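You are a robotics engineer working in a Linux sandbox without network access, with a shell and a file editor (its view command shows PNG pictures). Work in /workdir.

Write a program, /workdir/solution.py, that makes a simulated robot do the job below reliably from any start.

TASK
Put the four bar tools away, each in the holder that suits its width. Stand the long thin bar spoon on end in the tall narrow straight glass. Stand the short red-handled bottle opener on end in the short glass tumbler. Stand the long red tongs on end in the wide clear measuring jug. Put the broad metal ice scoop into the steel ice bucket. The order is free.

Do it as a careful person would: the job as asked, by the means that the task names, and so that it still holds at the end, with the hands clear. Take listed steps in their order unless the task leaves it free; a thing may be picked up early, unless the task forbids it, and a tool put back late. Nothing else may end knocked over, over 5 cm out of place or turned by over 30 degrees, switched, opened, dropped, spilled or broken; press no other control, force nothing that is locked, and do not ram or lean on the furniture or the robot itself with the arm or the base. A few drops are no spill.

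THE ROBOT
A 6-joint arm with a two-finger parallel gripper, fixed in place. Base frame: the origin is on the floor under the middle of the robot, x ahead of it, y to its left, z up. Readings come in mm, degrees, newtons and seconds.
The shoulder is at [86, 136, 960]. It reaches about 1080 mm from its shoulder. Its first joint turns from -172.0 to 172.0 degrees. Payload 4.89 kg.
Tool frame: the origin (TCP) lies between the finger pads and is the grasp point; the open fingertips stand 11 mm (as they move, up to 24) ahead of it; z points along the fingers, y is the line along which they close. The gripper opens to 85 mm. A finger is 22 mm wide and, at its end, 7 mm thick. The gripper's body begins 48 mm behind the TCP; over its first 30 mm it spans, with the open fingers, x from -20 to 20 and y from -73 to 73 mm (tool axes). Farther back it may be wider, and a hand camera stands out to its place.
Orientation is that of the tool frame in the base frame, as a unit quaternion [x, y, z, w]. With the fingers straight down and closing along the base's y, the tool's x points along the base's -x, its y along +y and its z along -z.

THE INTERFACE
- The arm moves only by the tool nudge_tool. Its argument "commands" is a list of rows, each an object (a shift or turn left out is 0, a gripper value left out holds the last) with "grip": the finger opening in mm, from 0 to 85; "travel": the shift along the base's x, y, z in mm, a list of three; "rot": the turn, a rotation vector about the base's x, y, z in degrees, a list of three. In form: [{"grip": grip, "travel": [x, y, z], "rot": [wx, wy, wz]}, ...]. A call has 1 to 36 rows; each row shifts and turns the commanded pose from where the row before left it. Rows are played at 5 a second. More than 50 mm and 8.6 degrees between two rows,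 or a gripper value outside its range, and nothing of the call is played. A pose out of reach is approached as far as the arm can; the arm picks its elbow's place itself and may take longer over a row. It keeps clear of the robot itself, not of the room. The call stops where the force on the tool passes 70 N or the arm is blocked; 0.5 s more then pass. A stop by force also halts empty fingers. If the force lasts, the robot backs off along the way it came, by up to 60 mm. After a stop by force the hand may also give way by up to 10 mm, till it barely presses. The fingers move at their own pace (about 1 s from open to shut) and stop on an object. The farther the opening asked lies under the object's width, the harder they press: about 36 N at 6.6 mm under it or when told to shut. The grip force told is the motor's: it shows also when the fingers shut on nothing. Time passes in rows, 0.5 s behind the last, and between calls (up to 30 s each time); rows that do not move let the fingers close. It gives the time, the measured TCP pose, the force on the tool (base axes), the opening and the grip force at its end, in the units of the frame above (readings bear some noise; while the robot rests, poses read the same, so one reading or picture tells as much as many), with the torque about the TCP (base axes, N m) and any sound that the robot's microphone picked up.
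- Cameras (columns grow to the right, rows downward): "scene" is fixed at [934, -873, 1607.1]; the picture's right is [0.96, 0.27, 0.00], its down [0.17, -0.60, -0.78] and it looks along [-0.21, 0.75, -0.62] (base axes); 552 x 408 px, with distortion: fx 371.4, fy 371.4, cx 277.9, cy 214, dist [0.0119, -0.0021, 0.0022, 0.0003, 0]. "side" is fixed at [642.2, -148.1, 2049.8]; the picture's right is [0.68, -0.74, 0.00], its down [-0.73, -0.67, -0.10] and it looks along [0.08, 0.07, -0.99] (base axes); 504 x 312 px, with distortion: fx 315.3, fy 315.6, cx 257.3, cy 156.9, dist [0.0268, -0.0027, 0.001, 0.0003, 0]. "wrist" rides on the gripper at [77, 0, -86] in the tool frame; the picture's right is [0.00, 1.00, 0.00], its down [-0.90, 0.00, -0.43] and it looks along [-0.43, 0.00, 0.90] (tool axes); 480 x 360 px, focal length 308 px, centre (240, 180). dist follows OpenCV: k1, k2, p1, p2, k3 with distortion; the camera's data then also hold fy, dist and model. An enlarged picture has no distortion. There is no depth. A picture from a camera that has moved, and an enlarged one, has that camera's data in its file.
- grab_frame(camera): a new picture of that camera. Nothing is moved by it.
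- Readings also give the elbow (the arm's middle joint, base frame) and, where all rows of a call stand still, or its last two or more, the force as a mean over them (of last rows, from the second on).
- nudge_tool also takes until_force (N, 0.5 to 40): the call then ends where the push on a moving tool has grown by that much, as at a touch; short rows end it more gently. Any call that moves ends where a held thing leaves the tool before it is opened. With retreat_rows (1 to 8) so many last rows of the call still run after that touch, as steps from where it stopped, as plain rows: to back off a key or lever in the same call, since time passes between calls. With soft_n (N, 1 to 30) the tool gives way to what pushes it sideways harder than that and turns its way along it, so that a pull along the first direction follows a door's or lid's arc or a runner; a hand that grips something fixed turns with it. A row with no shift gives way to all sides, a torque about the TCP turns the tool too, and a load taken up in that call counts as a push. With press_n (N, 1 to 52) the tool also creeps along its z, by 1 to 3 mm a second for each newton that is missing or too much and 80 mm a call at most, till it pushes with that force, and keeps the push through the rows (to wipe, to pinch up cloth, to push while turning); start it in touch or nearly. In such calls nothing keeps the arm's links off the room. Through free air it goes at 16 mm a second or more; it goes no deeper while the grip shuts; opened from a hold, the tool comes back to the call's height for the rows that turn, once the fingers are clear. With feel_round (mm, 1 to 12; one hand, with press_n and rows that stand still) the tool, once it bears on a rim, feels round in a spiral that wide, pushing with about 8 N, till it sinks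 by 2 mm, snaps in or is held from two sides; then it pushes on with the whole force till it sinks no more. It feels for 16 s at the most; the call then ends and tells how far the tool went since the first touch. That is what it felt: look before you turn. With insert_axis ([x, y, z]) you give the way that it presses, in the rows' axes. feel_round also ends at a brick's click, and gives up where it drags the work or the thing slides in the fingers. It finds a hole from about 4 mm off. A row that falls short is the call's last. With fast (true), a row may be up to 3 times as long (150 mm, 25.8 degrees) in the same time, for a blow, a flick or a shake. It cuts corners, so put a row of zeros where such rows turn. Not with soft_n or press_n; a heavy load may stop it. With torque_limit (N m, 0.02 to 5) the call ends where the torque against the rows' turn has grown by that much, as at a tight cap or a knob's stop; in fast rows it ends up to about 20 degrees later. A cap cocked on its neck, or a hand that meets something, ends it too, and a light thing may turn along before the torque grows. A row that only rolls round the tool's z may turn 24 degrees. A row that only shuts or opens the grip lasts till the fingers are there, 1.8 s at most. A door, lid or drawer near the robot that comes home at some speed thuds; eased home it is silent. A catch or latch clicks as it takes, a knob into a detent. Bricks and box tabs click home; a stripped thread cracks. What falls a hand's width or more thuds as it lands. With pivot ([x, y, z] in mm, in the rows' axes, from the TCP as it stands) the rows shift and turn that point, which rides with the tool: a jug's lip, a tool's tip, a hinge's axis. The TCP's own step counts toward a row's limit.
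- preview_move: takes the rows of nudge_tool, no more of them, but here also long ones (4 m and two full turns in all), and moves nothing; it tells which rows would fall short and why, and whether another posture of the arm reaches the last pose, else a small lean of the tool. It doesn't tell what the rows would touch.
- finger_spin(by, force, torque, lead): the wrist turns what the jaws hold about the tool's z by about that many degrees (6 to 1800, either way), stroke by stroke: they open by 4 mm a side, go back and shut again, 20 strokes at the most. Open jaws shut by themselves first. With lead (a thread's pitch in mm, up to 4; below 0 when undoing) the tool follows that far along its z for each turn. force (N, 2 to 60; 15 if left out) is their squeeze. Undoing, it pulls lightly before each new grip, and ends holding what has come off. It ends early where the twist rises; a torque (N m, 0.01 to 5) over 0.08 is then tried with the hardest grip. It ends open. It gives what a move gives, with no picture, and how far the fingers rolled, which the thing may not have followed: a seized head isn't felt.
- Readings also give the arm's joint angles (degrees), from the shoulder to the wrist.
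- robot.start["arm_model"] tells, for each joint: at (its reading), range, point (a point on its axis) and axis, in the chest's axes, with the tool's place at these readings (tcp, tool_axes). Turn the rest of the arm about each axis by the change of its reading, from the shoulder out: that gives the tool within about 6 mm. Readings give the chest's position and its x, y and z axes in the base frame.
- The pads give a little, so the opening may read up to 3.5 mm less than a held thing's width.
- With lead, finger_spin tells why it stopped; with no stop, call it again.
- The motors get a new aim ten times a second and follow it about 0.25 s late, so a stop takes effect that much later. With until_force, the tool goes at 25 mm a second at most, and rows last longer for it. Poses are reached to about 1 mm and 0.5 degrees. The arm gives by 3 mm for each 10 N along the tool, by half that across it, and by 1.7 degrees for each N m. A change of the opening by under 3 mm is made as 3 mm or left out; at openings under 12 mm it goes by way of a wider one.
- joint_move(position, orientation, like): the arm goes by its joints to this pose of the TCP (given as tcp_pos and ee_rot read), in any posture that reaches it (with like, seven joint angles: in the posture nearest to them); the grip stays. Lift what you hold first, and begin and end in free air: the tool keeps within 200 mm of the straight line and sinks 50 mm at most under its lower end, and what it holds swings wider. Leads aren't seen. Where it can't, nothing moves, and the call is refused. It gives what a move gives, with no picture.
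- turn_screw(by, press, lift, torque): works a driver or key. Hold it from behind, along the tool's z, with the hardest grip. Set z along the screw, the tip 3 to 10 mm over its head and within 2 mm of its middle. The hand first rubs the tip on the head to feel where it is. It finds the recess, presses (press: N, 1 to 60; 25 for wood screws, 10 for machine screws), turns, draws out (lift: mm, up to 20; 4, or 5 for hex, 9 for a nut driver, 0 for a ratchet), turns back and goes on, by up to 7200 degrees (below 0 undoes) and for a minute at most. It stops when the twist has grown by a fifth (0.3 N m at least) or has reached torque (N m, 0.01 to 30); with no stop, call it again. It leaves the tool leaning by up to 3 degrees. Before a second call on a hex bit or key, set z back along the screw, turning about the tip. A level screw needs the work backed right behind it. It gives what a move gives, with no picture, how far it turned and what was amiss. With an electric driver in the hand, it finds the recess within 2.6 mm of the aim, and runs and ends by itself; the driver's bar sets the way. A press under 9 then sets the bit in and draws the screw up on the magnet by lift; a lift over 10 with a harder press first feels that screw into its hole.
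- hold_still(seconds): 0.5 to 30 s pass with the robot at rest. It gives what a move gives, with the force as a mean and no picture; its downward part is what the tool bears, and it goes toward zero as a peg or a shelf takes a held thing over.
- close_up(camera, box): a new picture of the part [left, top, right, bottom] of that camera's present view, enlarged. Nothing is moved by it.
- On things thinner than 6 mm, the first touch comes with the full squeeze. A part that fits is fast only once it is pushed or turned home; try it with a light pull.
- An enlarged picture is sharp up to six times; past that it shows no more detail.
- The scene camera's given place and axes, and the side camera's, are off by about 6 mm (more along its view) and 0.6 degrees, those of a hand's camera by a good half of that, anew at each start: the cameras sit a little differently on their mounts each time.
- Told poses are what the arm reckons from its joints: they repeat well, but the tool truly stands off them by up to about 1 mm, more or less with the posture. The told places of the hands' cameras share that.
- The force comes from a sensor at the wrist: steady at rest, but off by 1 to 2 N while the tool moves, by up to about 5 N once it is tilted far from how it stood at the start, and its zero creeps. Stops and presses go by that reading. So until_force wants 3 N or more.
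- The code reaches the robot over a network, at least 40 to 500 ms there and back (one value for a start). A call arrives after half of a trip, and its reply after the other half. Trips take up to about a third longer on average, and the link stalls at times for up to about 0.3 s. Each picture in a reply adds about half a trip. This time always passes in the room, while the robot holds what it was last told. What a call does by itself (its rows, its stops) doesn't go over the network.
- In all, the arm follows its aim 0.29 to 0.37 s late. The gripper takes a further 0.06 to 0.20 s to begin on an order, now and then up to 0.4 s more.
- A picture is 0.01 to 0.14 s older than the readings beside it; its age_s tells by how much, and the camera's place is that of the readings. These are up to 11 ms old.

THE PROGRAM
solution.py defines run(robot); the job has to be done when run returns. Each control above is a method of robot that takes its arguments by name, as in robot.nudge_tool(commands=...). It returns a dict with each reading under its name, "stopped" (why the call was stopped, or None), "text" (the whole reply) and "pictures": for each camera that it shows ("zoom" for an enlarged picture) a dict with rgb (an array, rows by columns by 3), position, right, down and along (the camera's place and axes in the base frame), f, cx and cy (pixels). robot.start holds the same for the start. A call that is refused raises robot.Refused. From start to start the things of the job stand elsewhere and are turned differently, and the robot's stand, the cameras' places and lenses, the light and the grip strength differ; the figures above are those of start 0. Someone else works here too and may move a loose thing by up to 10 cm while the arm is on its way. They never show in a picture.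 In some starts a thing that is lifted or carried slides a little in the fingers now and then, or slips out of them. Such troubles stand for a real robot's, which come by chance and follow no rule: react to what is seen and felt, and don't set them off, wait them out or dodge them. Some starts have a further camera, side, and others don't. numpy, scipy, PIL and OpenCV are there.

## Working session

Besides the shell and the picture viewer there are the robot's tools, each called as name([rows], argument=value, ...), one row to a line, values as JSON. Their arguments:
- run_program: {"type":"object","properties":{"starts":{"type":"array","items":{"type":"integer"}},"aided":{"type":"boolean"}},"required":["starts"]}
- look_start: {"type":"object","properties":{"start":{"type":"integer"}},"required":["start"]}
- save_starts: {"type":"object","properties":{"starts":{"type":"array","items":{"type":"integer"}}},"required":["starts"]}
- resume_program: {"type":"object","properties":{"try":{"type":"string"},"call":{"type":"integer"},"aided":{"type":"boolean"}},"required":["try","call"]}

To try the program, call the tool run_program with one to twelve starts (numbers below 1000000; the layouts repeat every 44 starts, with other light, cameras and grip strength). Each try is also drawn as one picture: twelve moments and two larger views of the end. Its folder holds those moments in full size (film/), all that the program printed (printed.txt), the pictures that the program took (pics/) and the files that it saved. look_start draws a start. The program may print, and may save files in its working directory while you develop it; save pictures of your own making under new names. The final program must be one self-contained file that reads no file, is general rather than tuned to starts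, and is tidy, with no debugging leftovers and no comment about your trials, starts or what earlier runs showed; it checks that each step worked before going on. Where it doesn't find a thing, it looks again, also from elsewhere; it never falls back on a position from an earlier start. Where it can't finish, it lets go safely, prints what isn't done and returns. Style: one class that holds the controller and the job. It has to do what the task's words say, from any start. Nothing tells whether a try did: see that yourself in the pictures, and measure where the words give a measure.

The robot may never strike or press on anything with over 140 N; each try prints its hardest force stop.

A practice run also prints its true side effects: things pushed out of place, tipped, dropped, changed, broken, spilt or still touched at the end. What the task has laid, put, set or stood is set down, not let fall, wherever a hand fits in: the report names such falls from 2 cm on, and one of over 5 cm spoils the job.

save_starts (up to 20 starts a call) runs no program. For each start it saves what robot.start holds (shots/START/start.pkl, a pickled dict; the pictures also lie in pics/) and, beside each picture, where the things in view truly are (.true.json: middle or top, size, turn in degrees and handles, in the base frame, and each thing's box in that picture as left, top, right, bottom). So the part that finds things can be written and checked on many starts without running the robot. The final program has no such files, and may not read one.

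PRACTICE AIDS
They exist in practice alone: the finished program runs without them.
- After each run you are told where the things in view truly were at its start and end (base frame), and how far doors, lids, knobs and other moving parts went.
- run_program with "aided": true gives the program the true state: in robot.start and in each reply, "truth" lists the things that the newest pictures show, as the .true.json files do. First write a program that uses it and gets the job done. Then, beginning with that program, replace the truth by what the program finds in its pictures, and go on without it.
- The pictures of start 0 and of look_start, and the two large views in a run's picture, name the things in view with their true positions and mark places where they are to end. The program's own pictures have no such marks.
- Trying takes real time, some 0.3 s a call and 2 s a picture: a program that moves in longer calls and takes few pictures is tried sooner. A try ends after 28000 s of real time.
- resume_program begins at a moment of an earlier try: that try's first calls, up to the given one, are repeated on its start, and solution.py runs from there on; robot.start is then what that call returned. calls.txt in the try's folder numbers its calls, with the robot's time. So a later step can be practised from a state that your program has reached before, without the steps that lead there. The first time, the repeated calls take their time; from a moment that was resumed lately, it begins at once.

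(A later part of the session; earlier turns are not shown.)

```bash
cd /workdir/dev; cat p0_head.py p1_see.py
```

```text
"""Puts four bar tools away, each on end in its own holder.

Lengths are in mm and angles in radians unless a name says otherwise. Poses are 4 x 4 matrices in the base frame.
A tool's own frame has its origin at the tip that goes down, x along the tool and z up as it lies.
"""
import copy
from contextlib import suppress
from dataclasses import dataclass

import cv2
import numpy as np
from scipy.spatial.transform import Rotation

COUNTER = 850.0     # height of the counter's top
APPROACH = 100.0    # how far from a grasp the hand stops for a look
LIFT = 45.0         # how far a tool is lifted before it is carried
HOVER = 30.0        # how far over the rim a tool's tip stops for a look
RETREAT = 105.0     # how far the hand draws back from a tool that it has stood
SAG = 0.17          # the slope by which a carried tool may come to hang down between the fingers
AREA = (290.0, -900.0), (1130.0, 580.0)     # corners of the part of the counter that is searched
UP = np.array([0.0, 0.0, 1.0])
FINGERS_DOWN = np.diag([-1.0, 1.0, -1.0])
# Rows of places from which the hand camera surveys the counter: reach, height, outward tilt and bearings in degrees.
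SURVEY = ((470, 1340, -14, (35, 5, -25, -55)), (560, 1350, 6, (-60, -36, -12, 12, 36)),
          (700, 1350, 26, (26, 8, -10, -28, -46, -62)))


@dataclass(frozen=True)
class Holder:
    name: str
    radius: float       # of the rim's middle
    height: float
    floor: float        # height of the inner floor
    wall: float         # half the thickness of the rim
    taper: float        # by how much the foot is narrower than the rim
    girth: float        # outer radius just under the rim
    lean: float         # degrees from upright at which its tool is let go
    overhang: float     # how far that tool may come to lean out over the rim
    sure: float         # the match from which it counts as seen


@dataclass(frozen=True)
class Grip:
    """A family of ways to take a tool."""
    places: tuple       # distances from the tip, the best first
    slants: tuple       # slants of the hand towards the tip in degrees, the best first
    opening: float      # finger opening that passes the tool there
    held: tuple         # least and greatest finger opening while it is held there
    lean: float = 0     # how many degrees the hand may lean to either side
    cost: float = 0     # above zero for grips that are meant for cramped places only


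@dataclass(frozen=True)
class Tool:
    name: str
    holder: Holder
    length: float
    axis: float         # height of its axis as it lies
    body: tuple         # (distance from the tip, radius) pairs that enclose it
    rise: float         # slope at which the hand draws back from it
    steady: float       # how surely it keeps its place between the fingers, from 0 to 1
    sure: float         # the match from which it counts as seen lying
    sure_stood: float   # the match from which it counts as seen in its holder
    grips: tuple


GLASS = Holder("tall glass", radius=31, height=150, floor=12, wall=2, taper=1, girth=32,
               lean=6, overhang=55, sure=0.22)
TUMBLER = Holder("tumbler", radius=39, height=92, floor=12, wall=2, taper=3, girth=40,
                 lean=11, overhang=15, sure=0.22)
JUG = Holder("measuring jug", radius=59.5, height=145, floor=7, wall=2, taper=8, girth=60,
             lean=12, overhang=15, sure=0.22)
BUCKET = Holder("ice bucket", radius=90.5, height=190, floor=7, wall=5, taper=13, girth=103,
                lean=14, overhang=0, sure=0.16)
HOLDERS = (GLASS, TUMBLER, JUG, BUCKET)
JUG_HANDLE_AND_SPOUT = np.array([(72, 0, 129, 13), (92, 0, 120, 14), (96, 0, 95, 13), (95, 0, 70, 13),
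                                 (94, 0, 45, 13), (-60, 0, 136, 14)], float)

OPENER = Tool("bottle opener", TUMBLER, length=140, axis=11, body=((14, 19), (30, 19), (50, 9), (110, 12), (132, 10)),
              rise=0.9, steady=0.5, sure=0.40, sure_stood=0.33,
              grips=(Grip((114, 90), (30, 20, 40, 10, 0, -20), 44, (15, 27)),
                     Grip((114, 90, 126, 68), (20, 40, 0, -20, -35), 36, (13, 27), lean=21, cost=90),
                     Grip((20,), (0, -20, 20), 56, (30, 46), cost=120)))
SCOOP = Tool("ice scoop", BUCKET, length=219, axis=27, body=((22, 30), (40, 38), (108, 38), (145, 10), (210, 12)),
             rise=1.2, steady=0.3, sure=0.30, sure_stood=0.30,
             grips=(Grip((195, 183), (35, 42, 28, 20, 0, -20), 48, (15, 27)),
                    Grip((195, 180, 206, 163), (35, 20, 0, -20, -35), 38, (12, 27), lean=36, cost=90),
                    Grip((95, 75, 55), (0, -20, 20), 85, (62, 80), cost=120)))
TONGS = Tool("tongs", JUG, length=288, axis=15, body=((10, 15), (60, 14), (240, 12), (276, 15)),
             rise=0.3, steady=0.5, sure=0.36, sure_stood=0.26,
             grips=(Grip((168, 190, 215, 140), (20, 10, 30, 0, 40, -20), 70, (7, 27)),
                    Grip((215, 235), (20, 40, 0, -20, -35), 46, (7, 27), lean=18, cost=90)))
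SPOON = Tool("bar spoon", GLASS, length=290, axis=3, body=((10, 11), (30, 12), (45, 4), (270, 4), (283, 8)),
             rise=0.3, steady=0.9, sure=0.30, sure_stood=0.22,
             grips=(Grip((225, 240, 205, 170, 130, 90), (0,), 30, (1.5, 8)),
                    Grip((225, 258, 170, 110, 60), (0, 12, -12, 24, -24, 33, -33), 20, (1.5, 8), lean=7, cost=90)))
TOOLS = (OPENER, SCOOP, TONGS, SPOON)


def rigid(rotation, position):
    """Poses from rotation matrices and positions, which broadcast against each other."""
    rotation, position = np.asarray(rotation, float), np.asarray(position, float)
    pose = np.zeros(np.broadcast_shapes(rotation.shape[:-2], position.shape[:-1]) + (4, 4))
    pose[..., :3, :3], pose[..., :3, 3], pose[..., 3, 3] = rotation, position, 1.0
    return pose


def turn(axis, angle):
    """Rotation matrices about the x, y or z axis (0, 1 or 2)."""
    angle = np.asarray(angle, float)
    i, j = (axis + 1) % 3, (axis + 2) % 3
    matrix = np.zeros(angle.shape + (3, 3))
    matrix[..., axis, axis] = 1.0
    matrix[..., i, i] = matrix[..., j, j] = np.cos(angle)
    matrix[..., j, i], matrix[..., i, j] = np.sin(angle), -np.sin(angle)
    return matrix


def shifted(pose, shift):
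    return rigid(pose[..., :3, :3], pose[..., :3, 3] + shift)


def carried(pose, points):
    """Points given in the frames of the poses, in the base frame: (..., points, 3)."""
    return points @ np.swapaxes(pose[..., :3, :3], -1, -2) + pose[..., None, :3, 3]


def combinations(*values):
    return [a.ravel() for a in np.meshgrid(*values, indexing="ij")]


def wrapped(angle):
    return (angle + np.pi) % (2 * np.pi) - np.pi


def fingertip_reach(opening):
    """How far the fingertips stand ahead of the TCP."""
    return np.sqrt(57.0 ** 2 - (opening / 2 - 6.5) ** 2) - 33.3


def fingertip_depth(rotation, opening):
    """How far the lowest corner of the fingertips lies under the TCP."""
    x, y, z = np.moveaxis(rotation[..., 2, :3], -1, 0)
    return 11 * np.abs(x) + (opening / 2 + 7) * np.abs(y) - fingertip_reach(opening) * z


def hand_spheres(opening):
    """Spheres (x, y, z, radius) in the TCP's frame that enclose the hand; the first four are the fingers."""
    half, tip = opening / 2, fingertip_reach(opening)
    pairs = [(0, half + 4, tip - 9, 12), (0, half + 7, tip - 30, 14), (0, half * 0.7 + 24, tip - 52, 18),
             (0, half * 0.35 + 40, tip / 2 - 63, 17), (0, 54, -74, 19), (0, 18, -70, 26)]
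    singles = [(0, 0, -122, 42), (0, 0, -160, 42), (0, 0, -200, 44), (0, 0, -255, 52),
               (81, 0, -101, 21), (54, 0, -114, 13), (-41, 0, -103, 24)]
    return np.array([(x, side * y, z, r) for x, y, z, r in pairs for side in (1, -1)] + singles, float)


def tool_spheres(tool, spread=False):
    """Spheres along a tool, in its own frame; spread is for tongs that have sprung open."""
    along, radius = np.array(tool.body, float).T
    u = np.linspace(along[0], along[-1], int(tool.length / 20))
    r = np.interp(u, along, radius)
    if spread and tool is TONGS:
        y = np.interp(u, (0, 264), (34, 4))
        return np.r_[np.c_[u, y, 0 * u, r], np.c_[u, -y, 0 * u, r]]
    return np.c_[u, 0 * u, 0 * u, r]


def rim_spheres(holder):
    angle = np.linspace(0, 2 * np.pi, 60)
    return np.stack(np.broadcast_arrays(holder.radius * np.cos(angle), holder.radius * np.sin(angle),
                                        holder.height - holder.wall, 3 * holder.wall), 1)


def placed_spheres(pose, spheres):
    centres = carried(pose, spheres[:, :3])
    return np.concatenate([centres, np.broadcast_to(spheres[:, 3:], centres.shape[:-1] + (1,))], -1)


def own_middle(thing):
    return np.array([thing.length / 2, 0, 0] if thing in TOOLS else [0, 0, thing.height / 2])


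def posed(thing, place):
    """Poses from places; a place is the x, y and z of a thing's middle, its heading, its pitch and its roll."""
    rotation = turn(2, place[..., 3]) @ turn(1, place[..., 4]) @ turn(0, place[..., 5])
    return rigid(rotation, place[..., :3] - rotation @ own_middle(thing))


def place_of(thing, pose):
    return np.r_[middle(thing, pose), Rotation.from_matrix(pose[:3, :3]).as_euler("ZYX")]


def resting(thing, x, y, heading):
    """Places of a tool that lies, or a holder that stands, on the counter."""
    height = COUNTER + (thing.axis if thing in TOOLS else thing.height / 2)
    return np.stack(np.broadcast_arrays(x, y, height, heading, 0.0, 0.0), -1)


def levelled(tool, pose):
    """A lying tool's pose without its roll."""
    return posed(tool, place_of(tool, pose) * (1, 1, 1, 1, 1, 0))


def middle(thing, pose):
    return pose[..., :3, :3] @ own_middle(thing) + pose[..., :3, 3]


def apart(thing, pose, other):
    """How far the ends of a tool, or the axis of a holder, lie apart in two poses."""
    ends = np.array([[0.0, 0, 0], [thing.length if thing in TOOLS else 0, 0, 0]])
    return np.linalg.norm(carried(pose, ends) - carried(other, ends), axis=-1).max(-1)


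def gripped(in_hand):
    """A tool's pose in the TCP's frame once the closing fingers have centred it."""
    swing, _, roll = Rotation.from_matrix(in_hand[:3, :3]).as_euler("YZX")
    return rigid(turn(1, swing) @ turn(0, roll), in_hand[:3, 3] * (1, 0, 1))


def sphere_gap(some, others):
    """Least distance between two sets of spheres."""
    a, b = some[..., :3], others[..., :3]
    square = (a * a).sum(-1)[..., None] + (b * b).sum(-1)[..., None, :] - 2 * a @ np.swapaxes(b, -1, -2)
    return (np.sqrt(np.maximum(square, 0)) - some[..., 3:] - others[..., None, :, 3]).min((-1, -2))


# An outline is a table with a row for each sample: its place (3), the way it runs (3), how far to the side it is
# seen, and its weights (3) for an edge, for red colour and for a thin part. A weight below zero: none belongs there.
EDGE, RED, THIN = np.eye(3)


def line(points, step, weights=EDGE, radii=None):
    """Samples along a line or, with radii, along both sides of a round body."""
    points = np.array(points, float)
    marks = np.r_[0, np.cumsum(np.linalg.norm(np.diff(points, axis=0), axis=1))]
    cuts = np.linspace(0, marks[-1], max(round(marks[-1] / step), 1) + 1)
    ends = np.stack([np.interp(cuts, marks, column) for column in points.T], 1)
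    way = np.diff(ends, axis=0)
    way /= np.linalg.norm(way, axis=1, keepdims=True)
    radius = np.interp((cuts[1:] + cuts[:-1]) / 2, marks, np.broadcast_to(radii or 0.0, marks.shape))
    return np.concatenate([np.c_[(ends[1:] + ends[:-1]) / 2, way, side * radius, np.tile(weights, (len(way), 1))]
                           for side in ((1, -1) if radii else (1,))])


def stretch(start, end, step, weights):
    """Samples along a tool's axis."""
    return line([(start, 0, 0), (end, 0, 0)], step, weights)


def rod(profile, step, weights=EDGE, axis=0):
    """Both sides of a round body along the x or z axis, from (distance, radius) pairs."""
    return line([at * np.eye(3)[axis] for at, _ in profile], step, weights, [radius for _, radius in profile])


def ring(radius, height, step, weights=EDGE, x=0.0, tube=None):
    angle = np.linspace(0, 2 * np.pi, 73)
    return line(np.c_[x + radius * np.cos(angle), radius * np.sin(angle), 0 * angle + height], step, weights, tube)


def mirrored(samples, axis=1):
    sign = np.ones(10)
    sign[[axis, axis + 3]] = -1
    return np.r_[samples, samples * sign]


def tongs_outline(spread):
    """The tongs with their tips that far to each side."""
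    def arm(*points):
        return [(u, np.interp(u, (0, 250), (spread, 8)), z) for u, z in points]
    plate = np.r_[line(arm((0, 0), (3, 9), (18, 14.5), (36, 12), (52, 5)), 9), line(arm((54, 6), (99, 9)), 15),
                  line(arm((99, 10.5), (244, 10.5)), 18)]
    colours = np.r_[line(arm((6, 0), (46, 0)), 10, 2 * RED), line(arm((64, 0), (90, 0)), 13, -2 * RED),
                    line(arm((104, 0), (240, 0)), 17, 2 * RED)]
    return np.r_[mirrored(np.r_[mirrored(plate, 2), colours]), ring(7, 0, 9, x=280), stretch(260, 284, 8, 2 * RED)]


BOWL_LIP = ((0, 0, -21), (1.5, 11, -20), (7, 21, -17), (14, 29, -11), (26, 35, -4), (40, 37, 1), (56, 37.5, 4),
            (129, 36, 5))
BOWL_BACK = (129, 0, 5), (129, 36, 5), (129, 35, -2), (129, 27, -16), (129, 13, -25), (129, 0, -27)
SCOOP_HANDLE = (140, 7), (147, 7), (200, 11), (212, 9.5)
OUTLINES = {
    SPOON: np.r_[mirrored(line([(0, 0, 2), (2, 5.5, 2), (8, 10.5, 2), (19, 12, 2), (30, 10, 2), (39, 3, 2)], 5)),
                 mirrored(line([(6, 4, 2), (14, 7, 2), (26, 7, 2), (35, 4, 2)], 5, 2 * THIN)),
                 stretch(40, 288, 7, 1.5 * THIN - 2 * RED), rod([(278, 4), (288, 4)], 5, THIN),
                 rod([(276, 6), (282, 7.5), (288, 6)], 4), line([(290, -4, 0), (290, 4, 0)], 4),
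                 rod([(50, 12), (245, 12)], 18, -1.5 * THIN), rod([(254, 7.5), (269, 7.5)], 5, -3 * THIN),
                 stretch(-24, -6, 6, -2 * THIN), stretch(296, 314, 6, -2 * THIN)],
    OPENER: np.r_[mirrored(line([(2.7, 0, 0), (2.7, 10, 0), (5, 15.5, 0), (10, 17.5, 0), (29, 17.5, 0), (36, 13, 0),
                                 (41, 5, 0)], 6, 0.5 * EDGE + THIN - RED)),
                  rod([(50, 7.5), (109, 11.5), (131, 10.3), (137, 7)], 8), line([(140, -4, 0), (140, 4, 0)], 4),
                  stretch(54, 136, 8, 2 * RED), stretch(12, 28, 8, -3 * THIN), stretch(146, 158, 6, -2 * RED),
                  rod([(60, 20), (135, 22)], 18, -RED)],
    SCOOP: np.r_[mirrored(np.r_[line(BOWL_LIP[:5], 5), line(BOWL_LIP[4:], 10), line(BOWL_BACK[:2], 4),
                                line(BOWL_BACK[2:], 7, EDGE / 2)]),
                 rod([(134, 7), (147, 7), (200, 11), (212, 9.5)], 10), line([(219, -4, 0), (219, 4, 0)], 3),
                 line([(35, 0, 9), (129, 0, 9)], 12, EDGE / 2, 36.0), stretch(10, 215, 25, -3 * RED),
                 line([(134, 0, 3), (215, 0, 3)], 6, THIN + EDGE), rod([(145, 21), (215, 24)], 10, -0.5 * THIN)],
    TONGS: tongs_outline(35),
    GLASS: np.r_[ring(31, 150, 7), ring(30, 6, 14, 0.7 * EDGE), rod([(8, 30), (145, 31.5)], 17, axis=2)],
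    TUMBLER: np.r_[ring(39, 92, 8), ring(36, 6, 16, 0.7 * EDGE), rod([(8, 36.5), (88, 40)], 13, axis=2)],
< truncated lines 301-369 >
...duct in (gx * gx, gy * gy, gx * gy))
            energy = xx + yy
            energy = 2 * np.percentile(energy, 30) + (0.004 / blur) ** 2 + 0.5 * energy + 1.5 * smooth(energy, 3)
            rgb = cv2.GaussianBlur(self.rgb.astype(np.float32), (0, 0), 0.6)
            red = np.clip((rgb[..., 0] - rgb[..., 1:].max(-1)) / (rgb[..., 0] + 15) * 5 - 1.1, 0, 1)
            ground = cv2.medianBlur(self.rgb[..., 1], 2 * int(min(window, 100)) + 1)
            thin = smooth(np.abs(light[..., 1] - np.log(ground + np.float32(25))), 0.8)
            maps = np.dstack([(yy - xx) / energy, -2 * xy / energy, np.minimum(1.3 * smooth(red, 0.7), 1),
                              thin / (0.07 + 0.6 * thin + 0.7 * smooth(thin, 3))])
            self.maps[blur, window] = np.uint8(np.clip(128.5 + 100 * maps, 0, 255))
        return self.maps[blur, window]

    def shows(self, outline, poses, blur):
        """For each pose and sample: how well it is borne out, and whether it is in sight. The blur is in mm."""
        local = (np.linalg.inv(self.pose) @ poses).astype(np.float32)
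        samples = outline.T.astype(np.float32)
        x, y, z = np.swapaxes(local[:, :3, :3] @ samples[:3] + local[:, :3, 3:], 0, 1)
        a, b, c = np.swapaxes(local[:, :3, :3] @ samples[3:6], 0, 1)
        nx, ny, nz = b * z - c * y, c * x - a * z, a * y - b * x
        crosswise = np.sqrt(np.maximum(nx * nx + ny * ny + nz * nz - samples[6] ** 2, 1))
        aside = samples[6] / crosswise
        x, y, z = x + aside * nx, y + aside * ny, z + aside * nz
        u, v = self.pixels(x, y, z)
        seen = (z > 20) & (z < cv2.remap(self.depth, u, v, cv2.INTER_NEAREST)) & (crosswise > 0.1 * z)
        if not seen.any():
            return 0 * u, seen
        found = cv2.remap(self.features(blur, self.focal[0] / z[seen].mean()), u, v, cv2.INTER_LINEAR)
        found = (found - np.float32(128)) / 100
        du, dv = a * z - c * x, b * z - c * y
        edge = (found[..., 0] * (du * du - dv * dv) + found[..., 1] * 2 * du * dv) / (du * du + dv * dv + 1)
        return (samples[7] * edge + samples[8] * found[..., 2] + samples[9] * found[..., 3]) * seen, seen


def tally(outline, views, poses, blur):
    """For each pose and sample, summed over the views: how well it is borne out, and how often it is in sight."""
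    total, count = np.zeros((2, len(poses), len(outline)), np.float32)
    centres = carried(poses, outline[:, :3].mean(0, keepdims=True))[:, 0]
    size = np.linalg.norm(outline[:, :3].std(0)) * 1.5 + 10
    for view in views:
        u, v, z = view.project(centres)
        rows, columns = view.depth.shape
        beside = np.maximum(np.abs(u - columns / 2) - columns / 2, np.abs(v - rows / 2) - rows / 2)
        near = np.flatnonzero((z > 0) & (beside * z < size * view.focal[0]))
        for some in np.array_split(near, 1 + len(near) * len(outline) // 100000) if len(near) else ():
            value, seen = view.shows(outline, poses[some], blur)
            total[some] += value
            count[some] += seen
    return total, count


def match(outline, views, poses, blur):
    """How well the views together show an outline at each of the poses: about 0 for nothing, 0.4 for a clear sight."""
    weights = np.maximum(outline[:, 7:], 0).sum(1)
    total, count = tally(outline, views, poses, blur)
    return total.sum(1) / ((count + 0.4) @ weights)


def climb(rate, starts, steps, rounds=10, brood=24):
    """Improves rows of numbers by random steps that shrink; returns the rows, best first, and their rates."""
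    random = np.random.default_rng(0)
    best = np.array(starts, float)
    for share in np.geomspace(1, 0.12, rounds):
        moves = random.normal(size=(len(best), brood, len(steps))) * steps * share
        moves[:, 0] = 0
        tries = best[:, None] + moves
        rates = rate(tries.reshape(-1, len(steps))).reshape(len(best), brood)
        best, rates = tries[np.arange(len(best)), rates.argmax(1)], rates.max(1)
    order = np.argsort(-rates)
    return best[order], rates[order]


def peaks(rates, count):
    """Rows and columns of the highest separate peaks of a map."""
    rows, columns = np.nonzero(rates == cv2.dilate(rates, np.ones((7, 7))))
    best = np.argsort(-rates[rows, columns])[:count]
    return rows[best], columns[best]


def likely_stands(holder, views, low, high):
    """Places (see posed) between two corners of the counter where a holder may well stand."""
    x, y = np.meshgrid(np.arange(low[0], high[0], 7), np.arange(low[1], high[1], 7))
    places = resting(holder, x, y, 0)
    rates = match(OUTLINES[holder][::2], views, posed(holder, places).reshape(-1, 4, 4), 4.5)
    return places[peaks(rates.reshape(x.shape), 6)]


def likely_lies(tool, views, low, high, lift=0.0):
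    """Places between two corners of the counter where a tool may well lie; its outline is slid over a plan view."""
    cell = 3.0
    half = int(tool.length / 2 / cell) + 10
    x, y = np.meshgrid(*(np.arange(a - half * cell, b + half * cell, cell) for a, b in zip(low, high)))
    probes = np.array([(0, 0, 0, np.cos(angle), np.sin(angle), 0, 0, *weights) for angle, weights in zip(
        np.radians((0, 90, 45, 135, 0, 0)), (EDGE, EDGE, EDGE, EDGE, RED, THIN))])
    points = np.c_[x.ravel(), y.ravel(), np.full(x.size, COUNTER + tool.axis + lift)]
    total, count = tally(probes, views, rigid(np.eye(3), points), 4.0)
    seen = (total / (count + 0.4)).reshape(x.shape + (6,))
    plan = np.dstack([(seen[..., 0:4:2] - seen[..., 1:4:2]) / 2, seen[..., 4:]])
    outline = OUTLINES[tool]
    spots = outline[:, :3] + outline[:, 6:7] * np.cross(outline[:, 3:6], -UP) - own_middle(tool)
    rates, headings = np.float32(-np.inf), np.float32(0)
    for heading in np.linspace(0, 2 * np.pi, int(tool.length / 3), endpoint=False, dtype=np.float32):
        columns, rows, _ = np.rint(spots @ turn(2, heading).T / cell + half).astype(int).T
        doubled = 2 * (np.arctan2(outline[:, 4], outline[:, 3]) + heading)
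        weights = np.c_[outline[:, 7] * np.cos(doubled), outline[:, 7] * np.sin(doubled), outline[:, 8:]]
        stencil = np.zeros((2 * half + 1, 2 * half + 1, 4), np.float32)
        np.add.at(stencil, (rows, columns), weights)
        rate = cv2.matchTemplate(plan, stencil, cv2.TM_CCORR)
        rates, headings = np.maximum(rate, rates), np.where(rate > rates, heading, headings)
    best = peaks(rates, 6)
    x, y = x[half:, half:][best], y[half:, half:][best]
    return np.concatenate([resting(tool, x, y, headings[best] + flip) for flip in (0, np.pi)]) + [0, 0, lift, 0, 0, 0]


def fit(outline, views, poses_of, starts, steps, keep=10, doubt=None):
    """Fits an outline whose poses follow from rows of numbers; returns the best pose and how well that is shown.

    The steps are those for each number that move the outline by about a millimetre; doubt weighs against unlikely rows.
    """
    def rate(numbers, blur):
        return match(outline, views, poses_of(numbers), blur) - (doubt(numbers) if doubt else 0)

    left, best = starts[np.argsort(-rate(starts, 4.0))], []
    while len(left) and len(best) < keep:
        best.append(left[0])
        left = left[(np.abs(left - left[0]) > 12 * np.array(steps)).any(1)]
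    for blur in (4.0, 1.6):
        rounds = 3 * np.count_nonzero(steps)
        best, rates = climb(lambda tries: rate(tries, blur), best, np.multiply(steps, blur), rounds)
        best = best[:4]
    return poses_of(best[0]), rates[0]


def settle(thing, views, places, doubt=None):
    """Fits a thing that rests on the counter, from some likely places."""
    steps = (1, 1, 0, 0, 0, 0) if thing in HOLDERS else (1, 1, 0, 1.5 / thing.length, 0, 0.03 * (thing is SCOOP))
    return fit(OUTLINES[thing], views, lambda tries: posed(thing, tries), np.atleast_2d(places), steps, doubt=doubt)


def find(thing, views, low, high):
    """Fits a thing that rests between two corners of the counter."""
    return settle(thing, views, (likely_stands if thing in HOLDERS else likely_lies)(thing, views, low, high))


def find_again(thing, views, pose, error):
    """Fits a thing where it was last seen, to within about that many mm, or some way off if that is clearly better."""
    place = place_of(thing, pose)
    x, y = combinations(*[(-1.3 * error, 0, 1.3 * error)] * 2)
    near = settle(thing, views, place + np.c_[x, y, np.zeros((len(x), 4))],
                  lambda tries: 0.02 * (apart(thing, posed(thing, tries), pose) / error) ** 2)
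    others = (likely_stands if thing in HOLDERS else likely_lies)(thing, views, place[:2] - 125, place[:2] + 125)
    if thing in HOLDERS:
        others[:, 3] = place[3]
    far = settle(thing, views, others[np.cos(others[:, 3] - place[3]) > 0])
    return far if far[1] > max(near[1], 0.12) + 0.08 else near


def find_tumbled(tool, views, low, high):
    """Fits a tool that may lie rolled over, or propped on something, between two corners of the counter."""
    def sunk(tries):
        lower_end = tries[:, 2] - COUNTER - np.abs(np.sin(tries[:, 4])) * tool.length / 2
        return 0.02 * (np.maximum(1 - lower_end, 0) + np.maximum(lower_end - 42, 0))

    places = np.concatenate([likely_lies(tool, views, low, high, lift) for lift in (0, 15, 30)])
    pitch, roll = combinations((-0.24, -0.16, -0.08, 0, 0.08, 0.16, 0.24), np.radians(np.arange(0, 360, 30)))
    places = (places[:, None] + np.c_[np.zeros((len(roll), 4)), pitch, roll]).reshape(-1, 6)
    steps = (1, 1, 1.5, 1.5 / tool.length, 2 / tool.length, 0.04)
    return fit(OUTLINES[tool], views, lambda tries: posed(tool, tries), places, steps, 24, sunk)


def find_leaning(tool, views, foot):
    """Fits a tool that leans in its holder, which stands at that point."""
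    holder = tool.holder

    def leaning(numbers):
        toward, roll, back, aside, lean, rise = np.moveaxis(numbers, -1, 0)
        inner = 0.85 * holder.radius
        tip = np.stack([-back.clip(-inner, inner), aside.clip(-inner, inner), holder.floor + rise.clip(-5, 30)], -1)
        return rigid(turn(2, toward), foot) @ rigid(turn(1, lean.clip(0, 0.9) - np.pi / 2) @ turn(0, roll), tip)

    toward, roll, back = combinations(np.radians(np.arange(0, 360, 5)), np.radians(np.arange(0, 360, 20)),
                                      holder.radius * np.linspace(-0.4, 0.8, 7))
    lean = np.arctan((back + holder.radius - 6) / (holder.height - holder.floor))
    starts = np.c_[toward, roll, back, 0 * back, lean, 0 * back + 3]
    outline = {SPOON: UPRIGHT_SPOON, SCOOP: SCOOP_BACK}.get(tool, OUTLINES[tool])
    return fit(outline, views, leaning, starts, (0.015, 0.04, 1, 1, 1 / tool.length, 1), 20)


def find_spoon_outside(views, foot):
    """Fits the spoon as it stands on the counter and leans against the outside of its glass."""
    def leaning(numbers):
        toward, back, aside, rise = np.moveaxis(numbers, -1, 0)
        axis = np.stack([back.clip(2, 110), aside, GLASS.height + 0 * back], -1)
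        tip = (-GLASS.girth - 3, 0, GLASS.height) - axis + rise.clip(-4, 4)[..., None] * UP
        lean = np.arctan2(np.hypot(axis[..., 0], aside), GLASS.height)
        rotation = turn(2, np.arctan2(aside, axis[..., 0])) @ turn(1, lean - np.pi / 2)
        return rigid(turn(2, toward), foot) @ rigid(rotation, tip)

    starts = combinations(np.radians(np.arange(0, 360, 6)), np.arange(4, 100, 6), (-12, -6, 0, 6, 12), 0)
    return fit(UPRIGHT_SPOON, views, leaning, np.transpose(starts), (0.03, 0.7, 0.7, 1), 20)


def find_held(tool, views, hand, in_hand):
    """Fits a tool in the fingers of a hand at that pose: about as it was, unless it has clearly slid or swung."""
    axis = in_hand[:3, 0]
    pivot = in_hand[:3, 3] - axis * (axis @ in_hand[:3, 3])

    def slid(numbers):
        swing, along, across, roll = np.moveaxis(numbers, -1, 0)
        shift = along[..., None] * axis + across.clip(-15, 15)[..., None] * np.cross(axis, (0, 1, 0))
        return hand @ rigid(turn(1, swing), pivot + shift) @ shifted(in_hand, -pivot) @ rigid(turn(0, roll), 0 * UP)

    def doubt(numbers):
        change = np.abs(numbers)
        return tool.steady * (0.08 * np.tanh(change @ (2, 0.02, 0.04, 1)) + change @ (0.12, 0.002, 0, 0))

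    outline = {SPOON: UPRIGHT_SPOON, SCOOP: HELD_SCOOP}.get(tool, OUTLINES[tool])
    if tool is TONGS and abs(in_hand[1, 1]) > 0.7:
        outline = SHUT_TONGS
    starts = np.transpose(combinations(np.radians(np.arange(-75, 76, 1.5)), (-6, 0, 6), (-5, 0, 5), 0))
    steps = (1 / tool.length, 1, 1, 0.03 * (tool is SCOOP))
    far = fit(outline, views, slid, starts, steps, doubt=doubt)
    near = fit(outline, views, slid, np.zeros((1, 4)), steps,
               doubt=lambda tries: doubt(tries) + 0.02 * (apart(tool, slid(tries), hand @ in_hand) / 6) ** 2)
    return far if far[1] > near[1] + 0.01 + 0.03 * tool.steady else near


def turned_to_handle(views, jug):
    """The jug's pose with its x axis towards the handle."""
    poses = jug @ rigid(turn(2, np.radians(np.arange(0, 360, 3))), np.zeros(3))
    return poses[match(JUG_HANDLE, views, poses, 2.5).argmax()]


def fit_camera(views, where, error, moving):
    """Corrects the views of one camera, whose pose is off by about that many mm, so that they fit the things.

    A camera that moves sees each thing from several places; only its views' agreement counts then.
    """
    sights = {thing: [view for view in views if view.shows(OUTLINES[thing], pose[None], 4.0)[1].mean() > 0.5]
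              for thing, pose in where.items()}
    spread = np.repeat([error, np.radians(error / 10)], 3)

    def correction(numbers):
        return rigid(Rotation.from_rotvec(numbers[..., 3:]).as_matrix(), numbers[..., :3])

    def rate(tries, blur):
        total = -0.01 * ((tries / spread) ** 2).sum(1)
        undo = np.linalg.inv(correction(tries))
        for thing, seen_in in sights.items():
            poses = [view.pose @ undo @ np.linalg.inv(view.told) @ where[thing] for view in seen_in]
            if moving and poses:
                centre = middle(thing, where[thing])
                shifts = [middle(thing, pose) - centre for pose in poses]
                rays = [view.pose[:3, 3] - centre for view in seen_in]
                drift = np.mean([shift - np.outer(shift[:, 2] / ray[2], ray) for shift, ray in zip(shifts, rays)], 0)
                poses = [shifted(pose, -drift) for pose in poses]
            total = total + sum(view.shows(OUTLINES[thing], pose, blur)[0].mean(1)
                                for view, pose in zip(seen_in, poses))
        return total

    now = np.linalg.inv(views[0].told) @ views[0].pose
    best = np.tile(np.r_[now[:3, 3], Rotation.from_matrix(now[:3, :3]).as_rotvec()], (1 if moving else 5, 1))
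    best, _ = climb(lambda tries: rate(tries, 4.0), best, spread * (1 if moving else 1.5), 12, 40)
    best, _ = climb(lambda tries: rate(tries, 1.6), best[:1], spread / 2, 25, 60)
    for view in views:
        view.pose = view.told @ correction(best[0])
    return correction(best[0])
```

```bash
cd /workdir/dev; sed -n 60,150p p1_see.py
```

```text
                 stretch(40, 288, 7, 1.5 * THIN - 2 * RED), rod([(278, 4), (288, 4)], 5, THIN),
                 rod([(276, 6), (282, 7.5), (288, 6)], 4), line([(290, -4, 0), (290, 4, 0)], 4),
                 rod([(50, 12), (245, 12)], 18, -1.5 * THIN), rod([(254, 7.5), (269, 7.5)], 5, -3 * THIN),
                 stretch(-24, -6, 6, -2 * THIN), stretch(296, 314, 6, -2 * THIN)],
    OPENER: np.r_[mirrored(line([(2.7, 0, 0), (2.7, 10, 0), (5, 15.5, 0), (10, 17.5, 0), (29, 17.5, 0), (36, 13, 0),
                                 (41, 5, 0)], 6, 0.5 * EDGE + THIN - RED)),
                  rod([(50, 7.5), (109, 11.5), (131, 10.3), (137, 7)], 8), line([(140, -4, 0), (140, 4, 0)], 4),
                  stretch(54, 136, 8, 2 * RED), stretch(12, 28, 8, -3 * THIN), stretch(146, 158, 6, -2 * RED),
                  rod([(60, 20), (135, 22)], 18, -RED)],
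    SCOOP: np.r_[mirrored(np.r_[line(BOWL_LIP[:5], 5), line(BOWL_LIP[4:], 10), line(BOWL_BACK[:2], 4),
                                line(BOWL_BACK[2:], 7, EDGE / 2)]),
                 rod([(134, 7), (147, 7), (200, 11), (212, 9.5)], 10), line([(219, -4, 0), (219, 4, 0)], 3),
                 line([(35, 0, 9), (129, 0, 9)], 12, EDGE / 2, 36.0), stretch(10, 215, 25, -3 * RED),
                 line([(134, 0, 3), (215, 0, 3)], 6, THIN + EDGE), rod([(145, 21), (215, 24)], 10, -0.5 * THIN)],
    TONGS: tongs_outline(35),
    GLASS: np.r_[ring(31, 150, 7), ring(30, 6, 14, 0.7 * EDGE), rod([(8, 30), (145, 31.5)], 17, axis=2)],
    TUMBLER: np.r_[ring(39, 92, 8), ring(36, 6, 16, 0.7 * EDGE), rod([(8, 36.5), (88, 40)], 13, axis=2)],
    JUG: np.r_[ring(60, 144.5, 13), ring(49.5, 2, 14), rod([(5, 52), (140, 60.5)], 11, axis=2)],
    BUCKET: np.r_[ring(91, 184.5, 18, tube=3.8), ring(80, 2, 25, 0.5 * EDGE), rod([(5, 80), (165, 87)], 16, axis=2)],
}
SHUT_TONGS = tongs_outline(2)
UPRIGHT_SPOON = np.r_[stretch(0, 290, 5, THIN + EDGE - RED), rod([(50, 10), (265, 10)], 10, -0.5 * (THIN + EDGE)),
                      stretch(-20, -4, 4, -THIN - EDGE), stretch(294, 310, 4, -THIN - EDGE)]
HELD_SCOOP = np.r_[mirrored(np.r_[line(BOWL_BACK, 4), line(BOWL_LIP, 8)]), rod(SCOOP_HANDLE, 10),
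                   line([(20, 0, 9), (129, 0, 9)], 7, radii=36.0)]
SCOOP_BACK = np.r_[mirrored(line(BOWL_BACK, 4)), rod(SCOOP_HANDLE, 14),
                   mirrored(line([(129, 13, -1), (129, 28, -1), (129, 21, -13), (129, 0, -20)], 5, THIN - RED))]
JUG_HANDLE = line([(62, 0, 133), (92, 0, 124), (97, 0, 110), (94, 0, 36)], 8, radii=9.0)


class View:
    """A picture with its camera: where things fall in it, and how well it shows an outline."""

    def __init__(self, picture, correction=np.eye(4)):
        self.rgb = np.asarray(picture["rgb"], np.uint8)
        self.told = rigid(np.transpose([picture["right"], picture["down"], picture["along"]]), picture["position"])
        self.pose = self.told @ correction
        self.focal = picture["f"], picture.get("fy", picture["f"])
        self.centre = picture["cx"], picture["cy"]
        self.distortion = picture.get("dist")
        self.depth = np.full(self.rgb.shape[:2], 1e4, np.float32)
        self.maps = {}

    def pixels(self, x, y, z):
        """Column and row of points in the camera's frame, counted from the middle of the first pixel."""
        z = np.maximum(z, 1)
        x, y = np.clip(x / z, -2, 2), np.clip(y / z, -2, 2)
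        if self.distortion is not None:
            k1, k2, p1, p2, _ = self.distortion
            square = x * x + y * y
            gain = 1 + square * (k1 + k2 * square) + 2 * (p1 * y + p2 * x)
            x, y = x * gain + p2 * square, y * gain + p1 * square
        return self.centre[0] - 0.5 + self.focal[0] * x, self.centre[1] - 0.5 + self.focal[1] * y

    def project(self, points):
        """Column, row and depth of points in the base frame."""
        x, y, z = carried(np.linalg.inv(self.pose), points).T
        return *self.pixels(x, y, z), z

    def without(self, spheres, ahead=0.0):
        """The same view, but for what lies in or behind these spheres, or up to that far ahead of them."""
        cover = np.full_like(self.depth, 1e4)
        for u, v, z, radius in sorted(zip(*self.project(spheres[:, :3]), spheres[:, 3]), key=lambda disc: -disc[2]):
            if z > radius + 15:
                size = round(self.focal[0] * radius / z)
                cv2.circle(cover, (round(u), round(v)), size, float(z - radius - ahead), -1)
        view = copy.copy(self)
        view.depth = np.minimum(self.depth, cover)
        return view

    def box(self, spheres):
        """Left, top, right and bottom of the part of the picture that shows these spheres."""
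        u, v, z = self.project(spheres[:, :3])
        margin, size = self.focal[0] * spheres[:, 3] / np.maximum(z, 100), np.array(self.depth.shape[::-1])
        first = np.clip([(u - margin).min(), (v - margin).min()], 0, size - 40)
        return [int(edge) for edge in np.r_[first, np.clip([(u + margin).max(), (v + margin).max()], first + 40, size)]]

    def features(self, blur, scale):
        """Maps of how sharp edges run (as the doubled angle), of red colour and of thin parts, packed into bytes."""
        blur, window = (2 ** (round(2 * np.log2(size)) / 2) for size in (np.clip(blur * scale, 0.7, 11), 25 * scale))
        if (blur, window) not in self.maps:
            def smooth(image, share):
                return cv2.GaussianBlur(image, (0, 0), share * blur)
            light = np.log(self.rgb + np.float32(25))
            gx, gy = (cv2.Scharr(smooth(light, 0.55), cv2.CV_32F, *order, scale=1 / 32) for order in ((1, 0), (0, 1)))
            xx, yy, xy = (smooth(product.mean(-1), 0.8) for product in (gx * gx, gy * gy, gx * gy))
            energy = xx + yy
            energy = 2 * np.percentile(energy, 30) + (0.004 / blur) ** 2 + 0.5 * energy + 1.5 * smooth(energy, 3)
            rgb = cv2.GaussianBlur(self.rgb.astype(np.float32), (0, 0), 0.6)
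            red = np.clip((rgb[..., 0] - rgb[..., 1:].max(-1)) / (rgb[..., 0] + 15) * 5 - 1.1, 0, 1)
            ground = cv2.medianBlur(self.rgb[..., 1], 2 * int(min(window, 100)) + 1)
```

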